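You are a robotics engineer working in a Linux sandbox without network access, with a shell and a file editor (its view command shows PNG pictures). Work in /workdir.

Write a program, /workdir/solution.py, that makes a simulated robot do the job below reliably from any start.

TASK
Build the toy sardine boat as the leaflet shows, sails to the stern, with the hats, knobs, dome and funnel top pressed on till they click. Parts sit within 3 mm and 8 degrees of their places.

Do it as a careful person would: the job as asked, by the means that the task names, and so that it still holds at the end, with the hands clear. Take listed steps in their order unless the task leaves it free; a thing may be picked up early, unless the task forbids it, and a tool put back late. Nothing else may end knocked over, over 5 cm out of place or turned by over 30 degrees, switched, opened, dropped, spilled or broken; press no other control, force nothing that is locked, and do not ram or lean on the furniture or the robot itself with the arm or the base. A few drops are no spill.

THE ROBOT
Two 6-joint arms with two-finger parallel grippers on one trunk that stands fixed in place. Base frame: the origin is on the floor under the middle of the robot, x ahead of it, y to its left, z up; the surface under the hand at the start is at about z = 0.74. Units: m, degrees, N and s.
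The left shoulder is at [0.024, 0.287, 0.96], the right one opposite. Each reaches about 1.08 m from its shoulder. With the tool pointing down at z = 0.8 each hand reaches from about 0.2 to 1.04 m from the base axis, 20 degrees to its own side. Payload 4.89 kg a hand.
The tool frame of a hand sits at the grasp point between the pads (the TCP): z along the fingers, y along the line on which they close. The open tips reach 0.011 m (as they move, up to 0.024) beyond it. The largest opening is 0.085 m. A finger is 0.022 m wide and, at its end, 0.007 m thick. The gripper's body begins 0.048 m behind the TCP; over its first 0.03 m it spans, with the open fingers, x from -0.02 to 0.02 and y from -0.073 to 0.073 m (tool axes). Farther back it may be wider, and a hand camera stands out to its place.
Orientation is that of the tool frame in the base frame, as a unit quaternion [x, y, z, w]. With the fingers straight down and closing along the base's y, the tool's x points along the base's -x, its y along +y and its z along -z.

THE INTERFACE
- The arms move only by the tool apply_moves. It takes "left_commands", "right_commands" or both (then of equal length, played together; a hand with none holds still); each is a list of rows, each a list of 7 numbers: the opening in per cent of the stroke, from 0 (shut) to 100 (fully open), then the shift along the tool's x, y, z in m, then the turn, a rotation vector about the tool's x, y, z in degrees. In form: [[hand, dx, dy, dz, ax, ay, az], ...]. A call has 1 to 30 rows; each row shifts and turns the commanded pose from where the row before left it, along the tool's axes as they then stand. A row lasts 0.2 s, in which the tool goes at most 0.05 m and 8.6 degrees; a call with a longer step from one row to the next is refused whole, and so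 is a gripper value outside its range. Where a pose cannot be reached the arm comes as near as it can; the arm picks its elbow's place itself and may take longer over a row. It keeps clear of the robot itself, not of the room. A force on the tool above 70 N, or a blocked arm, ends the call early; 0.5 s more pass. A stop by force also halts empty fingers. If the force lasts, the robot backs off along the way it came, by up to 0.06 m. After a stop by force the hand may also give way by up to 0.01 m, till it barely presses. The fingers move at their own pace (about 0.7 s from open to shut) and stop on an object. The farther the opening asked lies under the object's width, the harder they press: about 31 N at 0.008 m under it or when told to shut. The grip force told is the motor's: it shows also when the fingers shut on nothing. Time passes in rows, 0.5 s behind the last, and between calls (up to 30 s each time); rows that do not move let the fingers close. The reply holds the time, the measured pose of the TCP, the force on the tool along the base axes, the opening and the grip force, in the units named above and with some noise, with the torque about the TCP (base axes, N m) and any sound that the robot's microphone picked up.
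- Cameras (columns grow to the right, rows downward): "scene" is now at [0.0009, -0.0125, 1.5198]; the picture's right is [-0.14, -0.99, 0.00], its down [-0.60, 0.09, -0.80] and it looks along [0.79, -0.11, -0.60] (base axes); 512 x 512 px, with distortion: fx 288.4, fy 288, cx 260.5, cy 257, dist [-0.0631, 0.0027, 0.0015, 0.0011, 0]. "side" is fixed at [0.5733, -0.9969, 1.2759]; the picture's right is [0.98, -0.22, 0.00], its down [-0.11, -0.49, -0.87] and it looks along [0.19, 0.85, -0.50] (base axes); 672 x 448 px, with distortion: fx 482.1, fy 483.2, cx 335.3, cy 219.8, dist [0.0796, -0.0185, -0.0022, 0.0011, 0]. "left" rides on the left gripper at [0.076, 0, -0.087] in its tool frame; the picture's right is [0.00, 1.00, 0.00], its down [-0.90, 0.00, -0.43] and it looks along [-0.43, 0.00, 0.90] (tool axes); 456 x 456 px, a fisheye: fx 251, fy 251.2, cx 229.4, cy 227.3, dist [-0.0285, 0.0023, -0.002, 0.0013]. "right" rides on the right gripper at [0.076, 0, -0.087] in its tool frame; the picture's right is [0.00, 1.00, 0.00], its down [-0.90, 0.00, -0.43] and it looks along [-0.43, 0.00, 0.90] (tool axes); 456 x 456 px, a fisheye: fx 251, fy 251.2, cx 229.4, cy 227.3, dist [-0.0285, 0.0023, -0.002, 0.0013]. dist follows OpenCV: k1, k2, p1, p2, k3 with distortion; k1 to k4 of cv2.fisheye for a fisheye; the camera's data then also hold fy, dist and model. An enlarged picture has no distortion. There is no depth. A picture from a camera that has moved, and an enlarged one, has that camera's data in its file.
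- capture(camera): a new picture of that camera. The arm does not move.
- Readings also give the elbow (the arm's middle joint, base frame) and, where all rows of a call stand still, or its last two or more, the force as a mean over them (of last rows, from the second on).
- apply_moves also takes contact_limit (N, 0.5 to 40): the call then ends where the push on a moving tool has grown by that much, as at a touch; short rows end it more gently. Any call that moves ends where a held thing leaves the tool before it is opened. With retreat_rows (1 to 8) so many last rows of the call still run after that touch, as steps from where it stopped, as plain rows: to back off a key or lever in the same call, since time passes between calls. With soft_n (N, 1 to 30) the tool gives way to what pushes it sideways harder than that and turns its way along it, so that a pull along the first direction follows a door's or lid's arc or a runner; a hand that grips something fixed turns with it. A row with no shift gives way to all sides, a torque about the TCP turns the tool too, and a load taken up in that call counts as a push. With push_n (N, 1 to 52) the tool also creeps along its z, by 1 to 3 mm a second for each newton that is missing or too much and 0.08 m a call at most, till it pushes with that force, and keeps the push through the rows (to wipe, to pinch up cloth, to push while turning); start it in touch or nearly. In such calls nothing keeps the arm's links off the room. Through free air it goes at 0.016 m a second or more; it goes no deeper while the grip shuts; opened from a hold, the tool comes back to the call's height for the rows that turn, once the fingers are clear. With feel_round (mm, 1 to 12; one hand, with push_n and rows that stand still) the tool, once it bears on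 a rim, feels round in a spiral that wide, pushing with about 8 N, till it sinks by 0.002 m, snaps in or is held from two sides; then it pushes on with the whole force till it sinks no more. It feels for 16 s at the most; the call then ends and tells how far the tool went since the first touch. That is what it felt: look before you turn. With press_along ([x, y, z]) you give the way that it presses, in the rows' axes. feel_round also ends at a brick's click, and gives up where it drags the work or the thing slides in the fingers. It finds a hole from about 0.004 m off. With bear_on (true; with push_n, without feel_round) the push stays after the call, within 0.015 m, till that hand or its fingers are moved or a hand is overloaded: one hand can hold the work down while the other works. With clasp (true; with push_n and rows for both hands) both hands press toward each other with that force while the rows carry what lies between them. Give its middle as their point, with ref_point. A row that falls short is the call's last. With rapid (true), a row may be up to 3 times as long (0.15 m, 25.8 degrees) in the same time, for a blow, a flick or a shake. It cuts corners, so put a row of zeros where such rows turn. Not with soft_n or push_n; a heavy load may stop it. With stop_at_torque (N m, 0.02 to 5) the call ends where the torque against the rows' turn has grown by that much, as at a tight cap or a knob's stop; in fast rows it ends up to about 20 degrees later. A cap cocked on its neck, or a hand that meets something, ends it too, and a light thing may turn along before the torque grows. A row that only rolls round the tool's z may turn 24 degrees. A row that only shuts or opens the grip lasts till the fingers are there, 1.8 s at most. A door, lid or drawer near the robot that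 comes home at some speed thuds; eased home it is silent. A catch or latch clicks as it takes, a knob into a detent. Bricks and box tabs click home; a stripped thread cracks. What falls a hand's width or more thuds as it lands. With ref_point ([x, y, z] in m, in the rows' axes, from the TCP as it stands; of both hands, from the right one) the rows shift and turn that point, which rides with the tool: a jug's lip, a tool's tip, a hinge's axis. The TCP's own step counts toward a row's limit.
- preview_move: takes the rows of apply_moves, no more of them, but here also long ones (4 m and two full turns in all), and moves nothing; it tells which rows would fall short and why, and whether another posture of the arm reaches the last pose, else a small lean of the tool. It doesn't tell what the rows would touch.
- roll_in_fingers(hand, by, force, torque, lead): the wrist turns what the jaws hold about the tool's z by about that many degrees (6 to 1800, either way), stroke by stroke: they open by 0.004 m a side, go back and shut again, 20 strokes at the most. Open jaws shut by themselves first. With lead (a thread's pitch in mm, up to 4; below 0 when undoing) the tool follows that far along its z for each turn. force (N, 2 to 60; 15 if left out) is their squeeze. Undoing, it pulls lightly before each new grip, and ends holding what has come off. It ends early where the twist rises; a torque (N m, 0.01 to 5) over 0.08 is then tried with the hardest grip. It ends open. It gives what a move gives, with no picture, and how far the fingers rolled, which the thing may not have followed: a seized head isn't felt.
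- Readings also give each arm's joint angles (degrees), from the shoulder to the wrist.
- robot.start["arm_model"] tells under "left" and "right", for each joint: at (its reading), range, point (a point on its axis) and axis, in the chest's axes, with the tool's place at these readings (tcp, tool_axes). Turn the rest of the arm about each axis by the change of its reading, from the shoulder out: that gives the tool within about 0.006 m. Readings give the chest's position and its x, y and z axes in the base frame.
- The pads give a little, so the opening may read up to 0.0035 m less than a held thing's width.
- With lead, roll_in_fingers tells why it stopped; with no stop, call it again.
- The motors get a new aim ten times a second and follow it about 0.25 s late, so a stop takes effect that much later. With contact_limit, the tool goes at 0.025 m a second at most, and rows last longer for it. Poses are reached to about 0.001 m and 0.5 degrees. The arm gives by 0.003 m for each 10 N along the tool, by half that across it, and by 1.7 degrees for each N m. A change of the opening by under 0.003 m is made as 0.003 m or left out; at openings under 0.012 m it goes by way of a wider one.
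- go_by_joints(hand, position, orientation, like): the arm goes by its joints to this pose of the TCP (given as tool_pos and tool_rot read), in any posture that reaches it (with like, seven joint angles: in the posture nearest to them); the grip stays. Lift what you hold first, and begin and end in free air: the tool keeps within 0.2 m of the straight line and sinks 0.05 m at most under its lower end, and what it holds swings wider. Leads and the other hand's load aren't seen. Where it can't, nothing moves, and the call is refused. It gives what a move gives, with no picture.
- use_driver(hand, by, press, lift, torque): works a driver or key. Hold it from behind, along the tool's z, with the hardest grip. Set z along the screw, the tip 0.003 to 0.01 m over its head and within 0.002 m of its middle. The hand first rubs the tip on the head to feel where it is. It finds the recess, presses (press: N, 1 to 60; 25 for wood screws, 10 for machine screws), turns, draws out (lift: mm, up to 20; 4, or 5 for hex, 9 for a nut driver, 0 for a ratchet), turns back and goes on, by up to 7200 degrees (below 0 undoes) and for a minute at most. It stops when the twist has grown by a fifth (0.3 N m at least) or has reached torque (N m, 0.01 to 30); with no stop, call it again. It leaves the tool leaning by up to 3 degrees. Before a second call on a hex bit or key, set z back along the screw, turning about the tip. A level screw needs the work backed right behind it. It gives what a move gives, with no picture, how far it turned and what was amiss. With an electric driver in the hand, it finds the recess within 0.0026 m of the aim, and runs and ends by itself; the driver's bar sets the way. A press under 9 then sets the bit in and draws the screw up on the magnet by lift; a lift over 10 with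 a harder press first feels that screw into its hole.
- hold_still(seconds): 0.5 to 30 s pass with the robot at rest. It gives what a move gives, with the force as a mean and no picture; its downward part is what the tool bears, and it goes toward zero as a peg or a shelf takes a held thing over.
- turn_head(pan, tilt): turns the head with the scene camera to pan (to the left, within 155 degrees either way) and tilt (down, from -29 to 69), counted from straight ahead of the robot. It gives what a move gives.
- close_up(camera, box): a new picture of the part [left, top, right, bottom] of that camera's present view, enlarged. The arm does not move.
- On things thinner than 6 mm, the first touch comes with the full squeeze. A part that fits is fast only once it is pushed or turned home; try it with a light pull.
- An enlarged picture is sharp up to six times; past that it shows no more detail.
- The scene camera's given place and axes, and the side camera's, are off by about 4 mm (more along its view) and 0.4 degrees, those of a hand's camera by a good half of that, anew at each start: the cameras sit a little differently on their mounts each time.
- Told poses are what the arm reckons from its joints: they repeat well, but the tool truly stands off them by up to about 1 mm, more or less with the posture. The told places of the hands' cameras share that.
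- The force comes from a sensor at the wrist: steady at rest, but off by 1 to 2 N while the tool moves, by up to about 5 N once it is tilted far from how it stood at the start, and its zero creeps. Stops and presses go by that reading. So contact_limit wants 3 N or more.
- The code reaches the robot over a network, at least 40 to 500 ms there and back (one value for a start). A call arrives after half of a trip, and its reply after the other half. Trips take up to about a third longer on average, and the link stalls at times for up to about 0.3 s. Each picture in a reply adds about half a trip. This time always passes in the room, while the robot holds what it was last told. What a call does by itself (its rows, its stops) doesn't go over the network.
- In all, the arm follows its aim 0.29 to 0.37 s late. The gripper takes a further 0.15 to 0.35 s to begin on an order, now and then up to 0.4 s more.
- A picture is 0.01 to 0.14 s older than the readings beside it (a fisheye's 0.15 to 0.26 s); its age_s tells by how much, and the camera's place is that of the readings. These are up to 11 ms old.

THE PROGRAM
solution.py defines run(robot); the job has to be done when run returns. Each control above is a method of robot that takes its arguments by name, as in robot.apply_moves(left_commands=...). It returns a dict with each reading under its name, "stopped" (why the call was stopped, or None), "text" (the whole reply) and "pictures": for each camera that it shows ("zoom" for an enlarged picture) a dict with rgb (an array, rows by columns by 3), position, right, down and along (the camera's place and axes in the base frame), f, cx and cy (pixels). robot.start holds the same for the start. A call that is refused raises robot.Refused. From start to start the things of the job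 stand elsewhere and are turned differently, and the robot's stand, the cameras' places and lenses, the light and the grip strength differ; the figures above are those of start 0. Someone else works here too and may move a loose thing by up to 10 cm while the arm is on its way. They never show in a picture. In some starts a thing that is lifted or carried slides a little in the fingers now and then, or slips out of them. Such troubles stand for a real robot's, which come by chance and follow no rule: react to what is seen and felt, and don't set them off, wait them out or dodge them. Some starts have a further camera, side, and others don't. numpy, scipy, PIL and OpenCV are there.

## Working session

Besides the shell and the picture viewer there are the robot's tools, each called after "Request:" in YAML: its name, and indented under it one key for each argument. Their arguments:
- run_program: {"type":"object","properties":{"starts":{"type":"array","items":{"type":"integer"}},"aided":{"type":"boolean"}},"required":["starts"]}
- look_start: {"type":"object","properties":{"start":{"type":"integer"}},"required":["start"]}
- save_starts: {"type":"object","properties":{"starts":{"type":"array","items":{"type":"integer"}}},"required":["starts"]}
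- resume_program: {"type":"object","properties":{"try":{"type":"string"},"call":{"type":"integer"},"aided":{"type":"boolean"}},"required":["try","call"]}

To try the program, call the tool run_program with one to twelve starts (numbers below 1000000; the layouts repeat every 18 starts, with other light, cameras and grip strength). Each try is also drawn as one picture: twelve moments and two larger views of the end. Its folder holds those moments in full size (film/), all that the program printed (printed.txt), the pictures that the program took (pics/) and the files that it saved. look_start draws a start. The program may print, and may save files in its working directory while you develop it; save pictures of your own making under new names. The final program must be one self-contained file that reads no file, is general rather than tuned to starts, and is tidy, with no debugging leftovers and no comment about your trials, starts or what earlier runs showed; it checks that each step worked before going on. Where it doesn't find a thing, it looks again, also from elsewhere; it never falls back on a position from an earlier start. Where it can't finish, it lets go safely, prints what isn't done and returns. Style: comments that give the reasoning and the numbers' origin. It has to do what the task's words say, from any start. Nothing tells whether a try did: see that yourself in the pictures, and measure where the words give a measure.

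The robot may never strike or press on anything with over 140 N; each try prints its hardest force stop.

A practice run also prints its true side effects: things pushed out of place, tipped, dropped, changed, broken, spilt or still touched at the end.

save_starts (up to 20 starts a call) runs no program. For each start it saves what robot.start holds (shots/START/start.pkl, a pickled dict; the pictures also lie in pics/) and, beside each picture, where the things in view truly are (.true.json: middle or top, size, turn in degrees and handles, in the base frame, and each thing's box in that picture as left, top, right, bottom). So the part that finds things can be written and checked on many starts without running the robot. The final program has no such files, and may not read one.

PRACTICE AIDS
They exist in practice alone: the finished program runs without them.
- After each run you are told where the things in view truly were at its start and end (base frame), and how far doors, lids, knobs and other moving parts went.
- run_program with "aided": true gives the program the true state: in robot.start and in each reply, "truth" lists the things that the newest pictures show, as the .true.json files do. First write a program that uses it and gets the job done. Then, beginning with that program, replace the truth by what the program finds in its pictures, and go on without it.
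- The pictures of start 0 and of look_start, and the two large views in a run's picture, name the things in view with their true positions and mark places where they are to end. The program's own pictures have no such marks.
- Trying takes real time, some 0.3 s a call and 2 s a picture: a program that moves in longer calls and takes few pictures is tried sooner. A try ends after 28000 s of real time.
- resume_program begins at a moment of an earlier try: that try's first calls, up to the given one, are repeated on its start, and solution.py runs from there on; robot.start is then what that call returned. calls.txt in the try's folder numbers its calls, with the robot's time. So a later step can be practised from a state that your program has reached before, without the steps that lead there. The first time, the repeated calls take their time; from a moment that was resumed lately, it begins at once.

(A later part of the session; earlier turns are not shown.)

```bash
cd /workdir; cat src/a_geom.py src/b_kit.py
```

```text
import collections
import copy
import functools
import heapq
import itertools

import cv2
import numpy as np
from scipy import linalg, ndimage
from scipy.spatial import ConvexHull
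from scipy.spatial.transform import Rotation

MM = 0.001
UP = np.array([0.0, 0.0, 1.0])


# ---------------------------------------------------------------------------
# Poses (4 x 4 matrices) and cameras
# ---------------------------------------------------------------------------

def pose(p=(0, 0, 0), R=None):
    T = np.eye(4)
    T[:3, 3] = p
    if R is not None:
        T[:3, :3] = R
    return T


def turn(axis, degrees):
    return Rotation.from_euler(axis, degrees, degrees=True).as_matrix()


def level(x, y, z, yaw=0.0):
    return pose((x, y, z), turn('z', yaw))


def inverse(T):
    return pose(-T[:3, :3].T @ T[:3, 3], T[:3, :3].T)


def apply(T, P):
    return np.asarray(P) @ T[:3, :3].T + T[:3, 3]


def shifted(T, d):
    return pose(T[:3, 3] + d, T[:3, :3])


def raised(T, height):
    return shifted(T, height * UP)


def nudged(T, d, about=None):
    """T shifted by d[:3] and turned by the rotation vector d[3:] (outer axes, about its origin or `about`)."""
    R = cv2.Rodrigues(np.array(d[3:], float))[0]
    about = T[:3, 3] if about is None else about
    return pose(about + R @ (T[:3, 3] - about) + d[:3], R @ T[:3, :3])


def gap(A, B):
    """The nudge that takes A to B."""
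    return np.r_[B[:3, 3] - A[:3, 3], Rotation.from_matrix(B[:3, :3] @ A[:3, :3].T).as_rotvec()]


def straight(A, B, step, degrees=7.0):
    """The poses on the straight way from A to B, at most `step` and `degrees` apart."""
    d = gap(A, B)
    n = int(max(norm(d[:3]) / step, np.degrees(norm(d[3:])) / degrees)) + 1
    return [nudged(A, d * (i + 1) / n) for i in range(n)]


def norm(v):
    return np.linalg.norm(v, axis=-1)


def unit(v):
    return v / (norm(v)[..., None] + 1e-12)


def yaw_of(T):
    return np.degrees(np.arctan2(T[1, 0], T[0, 0]))


def tilt_of(T):
    return np.degrees(np.arccos(np.clip(T[2, 2], -1, 1)))


def upright(T):
    return level(*T[:3, 3], yaw_of(T))


def middle_of(P):
    return (P.min(axis=0) + P.max(axis=0)) / 2


def footing(P):
    """The point under the middle of a set of points, level with the lowest of them."""
    return np.r_[middle_of(P)[:2], P[:, 2].min()]


class Picture:
    """A picture with its lens and the pose T of its camera (x right, y down, z along the view)."""

    def __init__(self, data, correction=None):
        self.rgb = data['rgb']
        self.size = np.array(self.rgb.shape[1::-1])
        self.f = np.array([data['f'], data.get('fy', data['f'])])
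        self.centre = np.array([data['cx'], data['cy']])
        self.lens, self.k = data.get('model'), data.get('dist')
        axes = np.column_stack([data['right'], data['down'], data['along']])
        self.told = pose(data['position'], Rotation.from_matrix(axes).as_matrix())
        self.T = self.told if correction is None else self.told @ correction
        self.screens = []  # (thing, pose) of whatever may stand in the way
        self.lab, self.directions = None, {}

    def bend(self, angle):
        k, a2 = self.k, angle * angle
        return 1 + a2 * (k[0] + a2 * (k[1] + a2 * (k[2] + a2 * k[3])))

    def distort(self, q):
        k, u, v = self.k, q[..., 0], q[..., 1]
        r2 = u * u + v * v
        g = 1 + r2 * (k[0] + r2 * (k[1] + r2 * k[4]))
        return np.stack([u * g + 2 * k[2] * u * v + k[3] * (r2 + 2 * u * u),
                         v * g + k[2] * (r2 + 2 * v * v) + 2 * k[3] * u * v], -1)

    def pixels(self, C):
        """Pixels of points given in the camera's frame."""
        if self.lens == 'fisheye':
            r = norm(C[..., :2]) + 1e-12
            angle = np.arctan2(r, C[..., 2])
            q = C[..., :2] * (angle * self.bend(angle) / r)[..., None]
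        else:
            q = C[..., :2] / np.maximum(C[..., 2:], 1e-4)
            if self.lens == 'radial':
                q = self.distort(np.clip(q, -1.6, 1.6))
        return self.centre + self.f * q

    def project(self, P):
        return self.pixels(apply(inverse(self.T), P))

    def inside(self, uv, margin=0):
        return np.all((uv >= margin) & (uv <= self.size - 1 - margin), axis=-1)

    def scale(self, P):
        """Pixels per metre at the point P."""
        return self.f[0] / norm(P - self.T[:3, 3])

    def box(self, uv, half):
        """A square of pixels round uv, moved inside the picture."""
        middle = np.clip(uv, half, self.size - half)
        return np.round(np.r_[middle - half, middle + half]).astype(int).tolist()


def sample(image, uv):
    """Bilinear samples of an image at an (n, m, 2) array of pixels."""
    return cv2.remap(image, uv.astype(np.float32), None, cv2.INTER_LINEAR, borderMode=cv2.BORDER_REPLICATE)


# ---------------------------------------------------------------------------
# Shapes: convex solids with the edges that show in a picture
# ---------------------------------------------------------------------------

class Shape:
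    """A thing's shape, built from measures in mm and kept in m.

    An edge sample is a point, its tangent, the normals of the two faces that
    meet there, whether they meet in a visible crease, and its paint.
    """

    def __init__(self, spacing=1.0):
        self.spacing = spacing
        self.edges = np.zeros((0, 14))
        self.solids = []

    def add(self, P, tangent, n1, n2, crease, painted):
        columns = [np.broadcast_to(v, P.shape) for v in (P * MM, tangent, n1, n2)]
        flags = np.broadcast_to([crease, painted], (len(P), 2))
        self.edges = np.vstack([self.edges, np.hstack(columns + [flags])])

    def line(self, a, b, n1=UP, n2=UP, crease=True, painted=True):
        a, b = np.array(a, float), np.array(b, float)
        n = max(1, round(norm(b - a) / self.spacing + 0.13))
        self.add(a + np.outer((np.arange(n) + 0.5) / n, b - a), unit(b - a), n1, n2, crease, painted)
        return self

    def solid(self, corners, painted=True):
        hull = ConvexHull(np.array(corners, float) * MM)
        planes = np.unique(np.round(hull.equations, 6), axis=0)
        self.solids.append((hull.points[hull.vertices], planes, painted))
        return hull

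    def convex(self, corners, painted=True, creases=True):
        hull = self.solid(corners, painted)
        normals, ridges = hull.equations[:, :3], {}
        for i, around in enumerate(hull.neighbors):
            for j in around[around > i]:
                if normals[i] @ normals[j] < 0.9999:
                    ridges[tuple(np.intersect1d(hull.simplices[i], hull.simplices[j]))] = i, j
        for (a, b), (i, j) in sorted(ridges.items()):
            self.line(hull.points[a] / MM, hull.points[b] / MM, normals[i], normals[j],
                      creases and normals[i] @ normals[j] < 0.8, painted)
        return self

    def box(self, length, width, bottom, top, at=(0, 0), painted=True):
        return self.convex([(at[0] + i * length / 2, at[1] + j * width / 2, z)
                            for i in (-1, 1) for j in (-1, 1) for z in (bottom, top)], painted)

    def circle(self, radius, z, at=(0, 0), n1=(0, 1), n2=(0, 1), crease=True, painted=True):
        """A level circle; the normals of its faces are given as (outward, upward)."""
        n = max(16, 4 * round(1.6 * radius / self.spacing + 0.13))
        a = np.arange(n) * 2 * np.pi / n
        out = np.column_stack([np.cos(a), np.sin(a), 0 * a])
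        self.add(radius * out + (at[0], at[1], z), np.cross(UP, out),
                 n1[0] * out + n1[1] * UP, n2[0] * out + n2[1] * UP, crease, painted)
        return self

    def rectangle(self, length, width, z, at=(0, 0)):
        ring = [(at[0] + i * length / 2, at[1] + j * width / 2, z) for i, j in ((-1, -1), (1, -1), (1, 1), (-1, 1))]
        for a, b in zip(ring, ring[1:] + ring[:1]):
            self.line(a, b)
        return self

    def lathe(self, profile, at=(0, 0), painted=True):
        """A convex turned piece from its (radius, height) profile, bottom to top."""
        profile = np.array(profile, float)
        steps = np.diff(profile, axis=0)
        faces = [np.array([0, -1.0]), *unit(steps[:, ::-1] * (1, -1)), np.array([0, 1.0])]
        for (r, z), n1, n2 in zip(profile, faces, faces[1:]):
            self.circle(r, z, at, n1, n2, n1 @ n2 < 0.6, painted)

        def around(count, phase=0.0):
            a = (np.arange(count) + phase) * 2 * np.pi / count
            return np.column_stack([np.cos(a), np.sin(a), 0 * a])

        out, before, after = around(32), around(32, -0.5), around(32, 0.5)
        for start, step, face in zip(profile, steps, faces[1:]):
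            n = max(1, round(norm(step) / self.spacing + 0.13))
            for r, z in start + np.outer((np.arange(n) + 0.5) / n, step):
                self.add(r * out + (at[0], at[1], z), unit(step[0] * out + step[1] * UP),
                         face[0] * before + face[1] * UP, face[0] * after + face[1] * UP, False, painted)
        self.solid(np.vstack([r * around(16) + (at[0], at[1], z) for r, z in profile]), painted)
        return self

    def carrying(self, riders):
        """This shape with others on it; riders are (shape, pose in this frame, whether its edges can be trusted)."""
        whole = copy.copy(self)
        for shape, T, trusted in riders:
            whole.solids = whole.solids + [(apply(T, P), planes @ inverse(T), False) for P, planes, _ in shape.solids]
            if trusted:
                E = shape.edges[::2]
                turned = (E[:, 3:12].reshape(-1, 3) @ T[:3, :3].T).reshape(-1, 9)
                whole.edges = np.vstack([whole.edges, np.hstack([apply(T, E[:, :3]), turned, E[:, 12:]])])
        return whole

    def corners(self):
        return np.vstack([corners for corners, _, _ in self.solids])

    def hides(self, P, eye, grown):
        """Which of the points this shape, grown by that much, hides from the eye (all in its own frame)."""
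        hidden = np.zeros(len(P), bool)
        sight = unit(P - eye)
        for corners, planes, _ in self.solids:
            middle = corners.mean(axis=0)
            if norm(np.cross(sight, middle - eye)).min(initial=1) > norm(corners - middle).max() + 2 * abs(grown):
                continue
            height = P @ planes[:, :3].T + planes[:, 3] - grown
            rise = (eye - P) @ planes[:, :3].T
            t = -height / np.where(np.abs(rise) < 1e-12, 1e-12, rise)
            enter = np.where(rise < 0, t, 0).max(axis=1)
            leave = np.where(rise >= 0, t, 1).min(axis=1)
            hidden |= np.maximum(enter, 0) < np.minimum(leave, 1)
        return hidden

    def shown(self, eye):
        """The indices of the edge samples seen from the eye, and which of them lie on an outline."""
        E = self.edges
        view = eye - E[:, :3]
        front1, front2 = np.sum(E[:, 6:9] * view, 1) > 0, np.sum(E[:, 9:12] * view, 1) > 0
        index = np.flatnonzero((front1 != front2) | (front1 & front2 & (E[:, 12] > 0)))
        index = index[~self.hides(E[index, :3], eye, -0.15 * MM)]
        return index, (front1 != front2)[index]


# ---------------------------------------------------------------------------
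# The kit. Measures are in mm, taken from close-ups of the parts. A part's
# frame lies in the middle of its underside; the hull's lies on the deck, with
# x to the bow and y to port.
# ---------------------------------------------------------------------------

TABLE = 0.74
DECK = TABLE + 42 * MM
PLATE = 12 * MM  # thickness of the holders in which the sails stand


def hull_shape():
    shape = Shape(2.0)
    port = [(-200, 46), (-185, 56), (-140, 62), (50, 62), (100, 56), (140, 43), (175, 23), (200, 3)]
    outline = np.array([(x, -y, 0) for x, y in port] + [(x, y, 0) for x, y in port[::-1]], float)
    # The deck's near edge is wood on wood beside painted stripes, so it counts only as an outline.
    for a, b in zip(outline, np.roll(outline, -1, axis=0)):
        shape.line(a, b, UP, unit(np.cross(unit(b - a), UP) - 0.3 * UP), crease=False)
    shape.solid(np.vstack([outline, outline * (0.9, 0.75, 1) - 42 * UP]))
    for x in (-178, 100):
        shape.box(24.4, 14.4, 0, 20, (x, 0))
    for side in (-1, 1):
        shape.lathe([(14.7, 0), (14.7, 7.5)], (-134, 33 * side))
        shape.lathe([(2.85, 0), (2.85, 11), (2.2, 12)], (96, 38 * side))
    for x, top in ((-79, 88), (-41, 65)):
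        shape.lathe([(3.9, 0), (3.9, top - 1.2), (3, top)], (x, 0))
    for x in (11.5, 48.5):
        shape.rectangle(34.2, 54.2, 7, (x, 0))  # where the tray's walls begin to slope into a cell
    return shape.box(74.2, 57.2, 0, 7, (30, 0)).lathe([(5.85, 0), (5.85, 12.8), (4.9, 14)], (150, 0))


def block_shape():
    # Its edges are rounded: they show only as outlines, like those of a 0.8 mm bevel.
    corners = [signs * (np.array([15, 25, 9.55]) - 0.8 * (1 - face)) + 9.55 * UP
               for face in np.eye(3) for signs in itertools.product((-1, 1), repeat=3)]
    return Shape(1.5).convex(corners, creases=False).rectangle(25, 45, 19.2)


def slab_shape(length, width, height):
    shape = Shape(1.5).box(length, width, 0, height)
    return shape.circle(4.35, height, (-19, 0)).circle(4.35, height, (19, 0))


def figure_shape():
    shape = Shape().lathe([(11, 0), (11, 21.7), (6, 29)])
    shape.lathe([(6, 29), (8.8, 33), (9.2, 38), (8, 42)], painted=False)
    return shape.lathe([(3, 42), (3, 48), (2.3, 49)], painted=False)


def sail_shape(mast, boom, peak):
    shape = Shape(2.0).box(16, 6, 0, 24, painted=False).lathe([(6, 24), (5, mast)])
    shape.lathe([(3, mast), (3, mast + 6), (2.2, mast + 7)], painted=False)
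    shape.box(boom - 5, 3, 47, 52, (-(boom + 5) / 2, 0), painted=False)
    cloth = ((-4.5, 52), (-boom, 52), (-peak, mast - 25), (-4.5, mast - 8))
    return shape.convex([(x, y, z) for x, z in cloth for y in (-1, 1)], painted=False)


def leaflet_shape():
    # An A3 board that leans back by 30 degrees; cut into strips, so that its height is known along the slope.
    shape, slope = Shape(6.0), np.array([0.5, 0, 0.866])
    ring = [(0, y, 0) + s * slope for y, s in ((-210, 0), (210, 0), (210, 300), (-210, 300))]
    for a, b in zip(ring, ring[1:] + ring[:1]):
        shape.line(a, b)
    for low in range(0, 300, 30):
        shape.solid([(x, y, 0) + s * slope for x in (0, 8) for y in (-210, 210) for s in (low, low + 30)])
    return shape


HULL, LEAFLET = hull_shape(), leaflet_shape()
HOLDER = Shape(2.0).box(80, 60, 0, 12).box(24.4, 14.4, 12, 32)
CABIN, WHEELHOUSE, ROOF = slab_shape(72, 54, 24), slab_shape(64, 48, 22), slab_shape(76, 56, 8)
FUNNEL = Shape().lathe([(11.2, 0), (11.95, 0.75), (11.95, 25.45), (11.2, 26.2)]).circle(5.35, 26.2).circle(5.35, 0)
FUNNEL_TOP = Shape().lathe([(12.5, 0), (12.5, 10.2), (7, 11.3)])
DOME = Shape().lathe([(10, 0), (10, 11), (9.5, 15), (7.1, 19), (0.8, 22)])
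BLOCK = block_shape()
BUOY = Shape().lathe([(17, 0), (17, 8)]).circle(8.1, 8).circle(8.1, 0)
LAMP = Shape().lathe([(8, 0), (8, 14.7), (4, 18.8)])
FIGURE = figure_shape()
HAT = Shape().lathe([(12.6, 0), (13, 0.4), (13, 0.9), (12.6, 1.3)]).lathe([(8.8, 1.3), (8.8, 9), (6, 11.1)])
KNOB = Shape().lathe([(7.5, 0), (7.5, 7.7), (7.1, 9.9), (3.4, 13.8)])
MIZZEN, MAIN = sail_shape(130, 55, 33), sail_shape(180, 105, 63)


class Thing:
    """A thing on the table, with its pose T once it has been found."""

    def __init__(self, name, shape, paint, period=0):
        self.name, self.shape, self.paint = name, shape, paint
        self.period = period  # the turn after which it looks the same; 0 if it is round
        self.T = None

    def corners(self):
        return apply(self.T, self.shape.corners())


BARE_TABLE = Thing('table', Shape(), None)
BARE_TABLE.T = np.eye(4)

# A way to hold a part: the tool's heading in the part's frame, the width between the pads, the height
# of their lowest corner, their offset along the heading, and by how much the part is tilted when let go.
Grip = collections.namedtuple('Grip', 'cost heading width low offset tilt', defaults=(0, 0))
# Where a part can go: at `seat` in the frame of its host, sliding down by `depth` to get there.
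Place = collections.namedtuple('Place', 'host seat depth')


class Part(Thing):
    def __init__(self, name, shape, paint, host, seat, depth, grips, period=0, clicks=False):
        super().__init__(name, shape, paint, period)
        self.place = Place(host, pose(np.array(seat) * MM), depth * MM)
        self.grips, self.clicks = grips, clicks
        self.holder = Thing(name + "'s holder", HOLDER, 'wood', 180) if shape in (MIZZEN, MAIN) else None
        self.placed = False
        self.astray = False  # after a setback it may lie anywhere, any way up
        self.misses = []  # where a close look did not find it

    def seat(self):
        return self.place.host.T @ self.place.seat

    def ways_up(self):
        """The tilts at which it may come to rest. Those that look the same upside down are taken to be so."""
        if self.holder:
            return [turn('x', 90), turn('x', -90)]
        if self.period:
            return [np.eye(3), turn('x', 90), turn('y', 90)] + [turn('x', 180)] * (self.shape is BLOCK)
        return [turn('y', tilt) for tilt in ((0, 90) if self.shape in (FUNNEL, BUOY) else (0, 90, 120, 150, 180))]

    def trust(self, score, T):
        return score * 0.6 ** sum(norm(T[:3, 3] - miss) < 0.025 for miss in self.misses)


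def kit(hull):
    """The parts in the order of the leaflet's steps 2 to 12."""
    def across(length, width, *heights):
        return [Grip(k + abs(offset) / 10, heading, span, z, offset) for k, z in enumerate(heights)
                for heading, span, other in ((0, width, length), (90, length, width))
                for offset in (0, 11 - other / 2)]

    def around(width, *heights):
        return [Grip(k, 0, width, z) for k, z in enumerate(heights)]

    def by_masthead(mast):
        # The cloth starts 8 mm under the masthead; the pads can go lower only if they lie along it.
        return [Grip(0, 180, 10, mast - 25)] + [Grip(1, h, 10, mast - 6.5) for h in range(0, 360, 15)]

    def block(name, x):
        # The fingers have room only at a block's ends, so the hand can hardly lean to reach farther.
        # But a block still fits its shallow cell when tilted by 11 degrees, which gains 45 mm of reach.
        tilted = [Grip(abs(tilt) / 3, 0, 50, 10, 0, tilt) for tilt in (-11, -6, 6, 11)]
        return Part(name, BLOCK, 'teal', hull, (x, 0, 0), 7, across(30, 50, 9.5) + tilted, 180)

    def figure(name, paint, y):
        return Part(name, FIGURE, paint, hull, (-134, y, 0), 7, around(22, 10, 14))

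    skipper, deckhand = figure('skipper', 'blue', -33), figure('deckhand', 'yellow', 33)
    mizzen = Part('mizzen sail', MIZZEN, 'wood', hull, (-178, 0, 0), 20, by_masthead(130), 360)
    main = Part('main sail', MAIN, 'wood', hull, (100, 0, 0), 20, by_masthead(180), 360)
    return [
        Part('cabin', CABIN, 'white', hull, (-60, 0, 0), 88, across(72, 54, 8), 180),
        Part('wheelhouse', WHEELHOUSE, 'sky', hull, (-60, 0, 24), 64, across(64, 48, 6), 180),
        Part('roof', ROOF, 'red', hull, (-60, 0, 46), 42, across(76, 56, 1.5), 180),
        Part('funnel', FUNNEL, 'yellow', hull, (-79, 0, 54), 34, around(24, 10, 17)),
        Part('radar dome', DOME, 'white', hull, (-41, 0, 54), 11, around(20, 3, 6), clicks=True),
        Part('funnel top', FUNNEL_TOP, 'black', hull, (-79, 0, 80), 8, around(25, 2), clicks=True),
        block('aft sardine block', 11.5),
        block('fore sardine block', 48.5),
        Part('lifebuoy', BUOY, 'orange', hull, (150, 0, 0), 14, around(34, 1.5)),
        Part('green lamp', LAMP, 'green', hull, (96, -38, 0), 12, around(16, 4, 8)),
        Part('red lamp', LAMP, 'red', hull, (96, 38, 0), 12, around(16, 4, 8)),
        skipper,
        deckhand,
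        Part('white hat', HAT, 'white', skipper, (0, 0, 42), 7, around(17.6, 2.5), clicks=True),
        Part('red hat', HAT, 'red', deckhand, (0, 0, 42), 7, around(17.6, 2.5), clicks=True),
        mizzen,
        main,
        Part('blue knob', KNOB, 'blue', mizzen, (0, 0, 130), 7, around(15, 1.5), clicks=True),
        Part('gold knob', KNOB, 'gold', main, (0, 0, 180), 7, around(15, 1.5), clicks=True),
    ]
```

```bash
cd /workdir; cat src/c_reach.py src/d_fit.py
```

```text
# ---------------------------------------------------------------------------
# Reach and room
# ---------------------------------------------------------------------------

# Link lengths and the left arm's base, from robot.start["arm_model"]; the right arm is its mirror image.
UPPER_ARM, FOREARM, SIDE_STEP, WRIST, HAND = 0.425, 0.392, 0.134, 0.100, 0.242
ARM_BASE = np.array([0.06, 0.42, 0.96])
MIRROR = {'left': np.array([1.0, 1.0, 1.0]), 'right': np.array([1.0, -1.0, 1.0])}
# The joints' ranges, narrowed: a stretched elbow or a flat wrist is singular, and the arm stalls there.
JOINT_LOW, JOINT_HIGH = np.array([-120, -60, 18, -55, 20, -168]), np.array([120, 100, 155, 260, 160, 168])
STROKE = 85.0  # mm
MOUNT = pose((0.0758, 0, -0.0869), turn('y', -25.48) @ turn('z', 90))  # the hand camera's told place on the tool
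# The lower half of a ball with the links' radius of 40 mm, as points about 15 mm apart.
BOWL = 40 * MM * np.array([turn('z', 360 * k / count) @ turn('y', dip) @ (1, 0, 0)
                           for dip, count in ((0, 16), (25, 14), (48, 11), (70, 6), (90, 1)) for k in range(count)])


def aim(p, heading, pitch=0.0):
    """The tool at p, leaning by `pitch` from straight down toward `heading`, its jaws closing level."""
    return pose(p, turn('z', heading) @ turn('y', -pitch) @ np.diag([-1.0, 1.0, -1.0]))


def joints(side, T, leeway=0):
    """The six joint angles for a tool pose (elbow up, wrist down), or None if it is out of reach."""
    x, z = T[:3, 0] * MIRROR[side], T[:3, 2] * MIRROR[side]
    wrist = T[:3, 3] * MIRROR[side] - HAND * z - ARM_BASE
    swing = np.arctan2(wrist[1], wrist[0]) + np.arcsin(SIDE_STEP / max(np.hypot(*wrist[:2]), SIDE_STEP))
    out, across = np.array([np.cos(swing), np.sin(swing), 0]), np.array([-np.sin(swing), np.cos(swing), 0])
    link = unit(np.cross(z, across))
    far, high = (wrist - WRIST * link) @ out, wrist[2] - WRIST * link[2]
    cosine = (far ** 2 + high ** 2 - UPPER_ARM ** 2 - FOREARM ** 2) / (2 * UPPER_ARM * FOREARM)
    elbow = np.arccos(np.clip(cosine, -1, 1))
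    shoulder = np.arctan2(far, high) - np.arctan2(FOREARM * np.sin(elbow), UPPER_ARM + FOREARM * np.cos(elbow))
    q = np.degrees([-swing, shoulder, elbow, shoulder + elbow + np.arctan2(link[2], link @ out),
                    np.pi / 2 + np.arcsin(z @ across), np.arctan2(np.cross(link, x) @ z, -link @ x)])
    return q if np.all((q > JOINT_LOW - leeway) & (q < JOINT_HIGH + leeway)) else None


def posture(side, q):
    """The tool pose for these joint angles, and points on the underside of the forearm and the wrist."""
    swing, shoulder, elbow, tip, lean, roll = np.radians(q) * (-1, 1, 1, 1, 1, 1)
    out, across = np.array([np.cos(swing), np.sin(swing), 0]), np.array([-np.sin(swing), np.cos(swing), 0])
    joint = ARM_BASE + UPPER_ARM * (np.sin(shoulder) * out + np.cos(shoulder) * UP)
    end = joint + FOREARM * (np.sin(shoulder + elbow) * out + np.cos(shoulder + elbow) * UP)
    link = np.cos(tip - shoulder - elbow) * out + np.sin(tip - shoulder - elbow) * UP
    inner = end - SIDE_STEP * across
    wrist = inner + WRIST * link
    z = np.sin(lean) * np.cross(across, link) - np.cos(lean) * across
    x = np.sin(roll) * np.cross(z, link) - np.cos(roll) * link
    x, z = x * MIRROR[side], z * MIRROR[side]
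    # The housings stand out past the joints by up to 20 mm more than the links' radius.
    axis = np.vstack([np.linspace(joint, end, 20)[5:], np.linspace(end + 0.02 * across, inner, 9),
                      np.linspace(inner - 0.015 * link, wrist + 0.01 * link, 8)])
    T = pose(wrist * MIRROR[side] + HAND * z, np.column_stack([x, np.cross(z, x), z]))
    return T, (axis[:, None] * MIRROR[side] + BOWL).reshape(-1, 3)


def tip_reach(opening):
    """How far the fingertips reach beyond the TCP (mm): they swing on 57.5 mm links, and reach 11 mm when open."""
    return np.sqrt(57.5 ** 2 - (opening / 2 - 5.6) ** 2) - 33


def skin(corners, spacing):
    """Points over the faces of a six-sided solid, given its corners as a 2 x 2 x 2 array in mm."""
    P = np.array(corners, float).reshape(2, 2, 2, 3)
    for axis in range(3):
        a, b = np.take(P, 0, axis), np.take(P, 1, axis)
        P = np.linspace(a, b, int(norm(b - a).max() / spacing) + 2, axis=axis)
    inner = np.zeros(P.shape[:3], bool)
    inner[1:-1, 1:-1, 1:-1] = True
    return P[~inner] * MM


def finger_solids(opening):
    """The corners of the pads, their backs and the links of both fingers (mm, tool frame)."""
    tip, y = tip_reach(opening), opening / 2
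    # Each: half its width along x, and its (y, z) outline, as the other hand's camera shows them.
    pieces = [(11, [(y, tip), (y + 6.6, tip), (y, tip - 37.5), (y + 6.6, tip - 37.5)]),
              (8, [(y + 6.6, tip - 5.5), (y + 13.5, tip - 5.5), (y + 6.6, tip - 42), (y + 13.5, tip - 42)]),
              (14, [(y + 1, tip - 38), (y + 17, tip - 38), (y + 1, tip - 50), (y + 32, tip - 44)]),
              (19.5, [(y + 1, tip - 50), (y + 14, tip - 44), (6, -84), (20, -84)]),
              (14, [(y + 18, tip - 50), (y + 33, tip - 44), (40, -96), (68, -68 - 0.27 * opening)])]
    return [[(i * half, side * y, z) for i in (-1, 1) for y, z in outline]
            for half, outline in pieces for side in (-1, 1)]


PALM = [(x, y * (1 if z > -60 else 2), z) for x in (-15, 15) for y in (-22, 22) for z in (-48, -82)]


@functools.cache
def hand_points(opening):
    """The hand's surface as two point sets: the fingertips and the rest."""
    solids = finger_solids(opening)
    blocks = [((-19, 19), (-44, 44), (-100, -82)), ((-54, -30), (-16, 16), (-120, -82)),
              ((66, 100), (-14, 14), (-115, -82)), ((38, 66), (-6, 6), (-125, -103))]
    angle = np.linspace(0, 2 * np.pi, 36, endpoint=False)
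    barrel = [(39 * np.cos(a), 39 * np.sin(a), z) for a in angle for z in range(-100, -300, -7)]
    rest = [skin(corners, 6) for corners in solids[4:] + [PALM] + [list(itertools.product(*b)) for b in blocks]]
    return np.vstack([skin(corners, 3) for corners in solids[:4]]), np.vstack(rest + [np.array(barrel) * MM])


class Relief:
    """The height of everything on the table over a 1 mm grid, widened by several margins.

    What clears it at one pose also clears it all the way straight up from there.
    """

    CORNER, CELLS = np.array([0.3, -1.0]), (1100, 2000)
    MARGINS = (1, 2, 4, 8, 16)  # mm

    def __init__(self, things):
        solids = [apply(thing.T, corners) for thing in things for corners, _, _ in thing.shape.solids]
        self.outlines = [(cv2.convexHull(np.round((P[:, 1::-1] - self.CORNER[::-1]) / MM * 16).astype(np.int32)),
                          P[:, 2].max()) for P in sorted(solids, key=lambda P: P[:, 2].max())]
        self.maps = {}

    def heights(self, P, margin=1):
        if margin not in self.maps:
            self.maps[margin] = heights = np.full(self.CELLS, TABLE, np.float32)
            for outline, top in self.outlines:
                cv2.fillConvexPoly(heights, outline, top, shift=4)
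                cv2.polylines(heights, [outline], True, top, 2 * margin - 1, shift=4)
        cell = np.clip(np.round((P[..., :2] - self.CORNER) / MM).astype(int), 0, np.array(self.CELLS) - 1)
        return self.maps[margin][cell[..., 0], cell[..., 1]]

    def clears(self, P, margin, headroom=None):
        return bool(np.all(P[..., 2] >= self.heights(P, margin) + (margin if headroom is None else headroom) * MM))

    def room(self, side, T, opening, leeway=0):
        """The widest margin (mm) that the arm keeps at this pose; 0 if it touches or cannot reach.

        The fingertips, whose place is known best, need half of it sideways and 1 mm below.
        """
        q = joints(side, T, leeway)
        if q is None:
            return 0
        arm, (tips, rest) = posture(side, q)[1], (apply(T, P) for P in hand_points(round(opening)))
        kept = 0
        for narrow, margin in zip(self.MARGINS, self.MARGINS[1:]):
            if not (self.clears(arm, max(margin, 8)) and self.clears(tips, narrow, 1) and self.clears(rest, margin)):
                break
            kept = margin
        return kept


def grip_pose(heading, pitch, width, low, offset=0.0, touch=False):
    """The tool's pose in a part's frame, with the pads' lowest corner `low` mm above the part's underside.

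    The more the tool leans, the nearer the part's axis passes to that corner, so that it enters the
    pads within about 2 mm above it. `offset` moves the pads along the heading. With `touch`, the
    axis passes through the lowest point of the pads, whose corners are rounded by 5 mm.
    """
    side = 1 if pitch >= 0 else -1
    T = aim((0, 0, 0), heading, pitch)
    behind = 11 * (1 - abs(pitch) / 45) if not touch or not pitch else 3
    corner = turn('z', heading) @ (offset - side * behind, 0, low)
    return shifted(T, (corner - T[:3, :3] @ (side * 11, 0, tip_reach(width))) * MM)


# ---------------------------------------------------------------------------
# Fitting a shape to a picture's edges
# ---------------------------------------------------------------------------

def colours(picture):
    """The picture in Lab, with the colour channels weighted up: shadows change them less than lightness."""
    if picture.lab is None:
        picture.lab = cv2.cvtColor(picture.rgb.astype(np.float32) / 255, cv2.COLOR_RGB2Lab) * np.float32([1, 1.3, 1.3])
    return picture.lab


def unhidden(picture, thing, P):
    """Which of the points lie in the picture, and behind nothing that is known to stand in the way."""
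    local = apply(inverse(picture.T), P)
    seen = (local[:, 2] > 0.02) & picture.inside(picture.pixels(local), 3)
    P = P + 1.5 * MM * unit(picture.T[:3, 3] - P)  # so that what a thing stands on does not hide its foot
    for other, T in picture.screens:
        if other is not thing and seen.any():
            back = inverse(T)
            seen[seen] = ~other.shape.hides(apply(back, P[seen]), apply(back, picture.T[:3, 3]), 0.7 * MM)
    return seen


def edges_seen(picture, thing, T):
    """The thing's edge samples in view: their points in its own frame, their pixels and their normals."""
    index, _ = thing.shape.shown(apply(inverse(T), picture.T[:3, 3]))
    E = thing.shape.edges[index]
    E = E[unhidden(picture, thing, apply(T, E[:, :3]))]
    uv = picture.project(apply(T, E[:, :3]))
    along = unit(picture.project(apply(T, E[:, :3] + 0.1 * MM * E[:, 3:6])) - uv)
    return E[:, :3], uv, along[:, ::-1] * (-1, 1)


def nearest_edges(smooth, uv, normals, reach):
    """How far along each normal the likeliest edge lies (px), and how clear it is (0 to 1)."""
    s = np.arange(-int(2 * reach) - 3, int(2 * reach) + 4) / 2
    line = uv[:, None] + s[:, None] * normals[:, None]
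    sideways = (normals[:, ::-1] * (1, -1))[:, None]
    profile = sum(sample(smooth, line + k * sideways) for k in (-1.5, 0, 1.5)) / 3
    step, s = norm(profile[:, 2:] - profile[:, :-2]), s[2:-2]
    before, here, after = step[:, :-2], step[:, 1:-1], step[:, 2:]
    merit = np.where((here >= before) & (here > after), np.sqrt(here) * np.exp(-0.5 * (s / (0.6 * reach)) ** 2), 0)
    best = np.arange(len(uv)), merit.argmax(axis=1)
    a, b, c = before[best], here[best], after[best]
    offset = s[best[1]] + np.clip(0.25 * (a - c) / np.minimum(a - 2 * b + c, -1e-6), -0.25, 0.25)
    return offset, np.clip((b - 0.7) / 2.5, 0, 1) * (merit[best] > 0)  # grain makes steps of about 0.7


def refine(pictures, thing, start, spread, axes=np.eye(3), about=None, reach=1.5 * MM, begin=None):
    """The pose near `start` that lays the thing's edges on the pictures', and the share of them found there.

    `spread` is the doubt about `start`: mm along and degrees round `axes` (or a set for each), about `about`.
    The edges are first sought within `reach` of where the pose `begin` (else `start`) puts them.
    """
    about = start[:3, 3] if about is None else about
    basis = linalg.block_diag(*np.broadcast_to(axes, (2, 3, 3))) * np.r_[np.array(spread[:3]) * MM, np.radians(spread[3:])]

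    def moved(d):
        return nudged(start, basis @ d, about)

    d = np.zeros(6)
    if begin is not None:
        change = gap(start, begin)
        change[:3] = apply(begin @ inverse(start), about) - about
        d = np.linalg.solve(basis, change)
    smooth = [cv2.GaussianBlur(colours(picture), (0, 0), 0.9) for picture in pictures]
    for share in (1, 0.7, 0.45, 0.3, 0.2, 0):
        T, terms = moved(d), []
        for picture, image in zip(pictures, smooth):
            P, uv, normals = edges_seen(picture, thing, T)
            if len(P) < 12:
                continue
            scale = picture.scale(apply(T, P.mean(axis=0)))
            width = max(2.0, share * reach * scale)
            offset, clarity = nearest_edges(image, uv, normals, width)
            slope = np.column_stack([np.sum((picture.project(apply(moved(d + e), P)) - uv) * normals, axis=1)
                                     for e in 1e-3 * np.eye(6)]) / 1e-3
            # Neighbouring samples err alike, so a picture counts as 40 samples, each good to 0.1 mm or 0.4 px.
            weight = min(1, 40 / len(P)) / max(0.1 * MM * scale, 0.4, width / 5) ** 2
            terms.append((normals, slope, offset, clarity, np.full(len(P), weight), np.full(len(P), width / 3.5),
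                          np.full(len(P), max(1.0, 0.25 * MM * scale))))
        if not terms:
            return start, 0.0
        normals, slope, offset, clarity, weight, soft, near = (np.concatenate(column) for column in zip(*terms))
        step = np.zeros(6)
        for _ in range(6):
            w = weight * clarity / (1 + ((offset - slope @ step) / soft) ** 2)
            step = np.linalg.solve(slope.T @ (slope * w[:, None]) + np.eye(6), slope.T @ (w * offset) - d)
        d = d + step
        found = np.sqrt(clarity) * (np.abs(offset - slope @ step) < near)
    # A thing that is shifted along its long edges still matches those, so its worst direction counts too.
    matched, sought = (normals.T @ (normals * w[:, None]) for w in (found, np.ones(len(found))))
    return moved(d), (found.mean() + linalg.eigvalsh(matched, sought + 0.01 * np.eye(2))[0]) / 2


def edge_directions(picture, blur):
    """Per pixel, the direction of the edge as (cos, sin) of twice its angle; near 0 where there is none."""
    if blur not in picture.directions:
        image = cv2.GaussianBlur(colours(picture), (0, 0), blur)
        gx, gy = (cv2.Sobel(image, -1, *order, scale=blur / 8) for order in ((1, 0), (0, 1)))
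        xx, yy, xy = (np.sum(a * b, axis=2) for a, b in ((gx, gx), (gy, gy), (gx, gy)))
        level_ = xx + yy + 0.5 * cv2.GaussianBlur(xx + yy, (0, 0), 2 * blur) + 0.5
        picture.directions[blur] = np.dstack([xx - yy, 2 * xy]) / level_[..., None]
    return picture.directions[blur]


def search(picture, thing, poses, reach, step, axes=np.eye(3)[:2], count=3):
    """Slide each pose over a grid along two axes; give the few placings whose edges agree best with the picture."""
    n = int(reach / step)
    grid = np.stack(np.meshgrid(*[np.arange(-n, n + 1) * step] * 2), axis=-1).reshape(-1, 2) @ axes
    blur = float(np.clip(np.round(0.8 * step * picture.scale(poses[0][:3, 3])), 1, 8))
    field, found = edge_directions(picture, blur), []
    for T in poses:
        P, _, normals = edges_seen(picture, thing, T)
        if len(P) < 12:
            continue
        chosen = np.linspace(0, len(P) - 1, min(len(P), 120)).astype(int)
        (nx, ny), uv = normals[chosen].T, picture.project(apply(T, P[chosen]) + grid[:, None])
        agreement = np.sum(sample(field, uv) * np.column_stack([nx * nx - ny * ny, 2 * nx * ny]), axis=2)
        score = np.mean(agreement * picture.inside(uv), axis=1).reshape(2 * n + 1, -1)
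        for i in np.flatnonzero(score == ndimage.maximum_filter(score, 5)):
            found.append((score.flat[i], shifted(T, grid[i])))
    return [T for _, T in sorted(found, key=lambda item: -item[0])[:count]]


def best_fit(fits):
    return max(fits, key=lambda fit: fit[1], default=(None, 0.0))


def locate(pictures, thing, spread, reach, turns=(0,)):
    """Like refine, from the best of several beginnings within `reach` of the thing's supposed pose."""
    def best(begins, near):
        return best_fit(refine(pictures, thing, thing.T, spread, reach=near, begin=begin) for begin in begins)

    # The widest picture, which comes last, shows roughly where it is. Edges 1.5 mm apart can
    # be taken for each other in that one, so the closest picture is then searched round that.
    poses = [nudged(thing.T, np.r_[0, 0, 0, 0, 0, np.radians(yaw)]) for yaw in turns]
    T, support = best([thing.T] + search(pictures[-1], thing, poses, reach, reach / 10), 1.5 * MM)
    if len(pictures) > 1:
        T, support = best([T] + search(pictures[0], thing, [T], 2.5 * MM, 0.25 * MM), 0.7 * MM)
    return T, support
```

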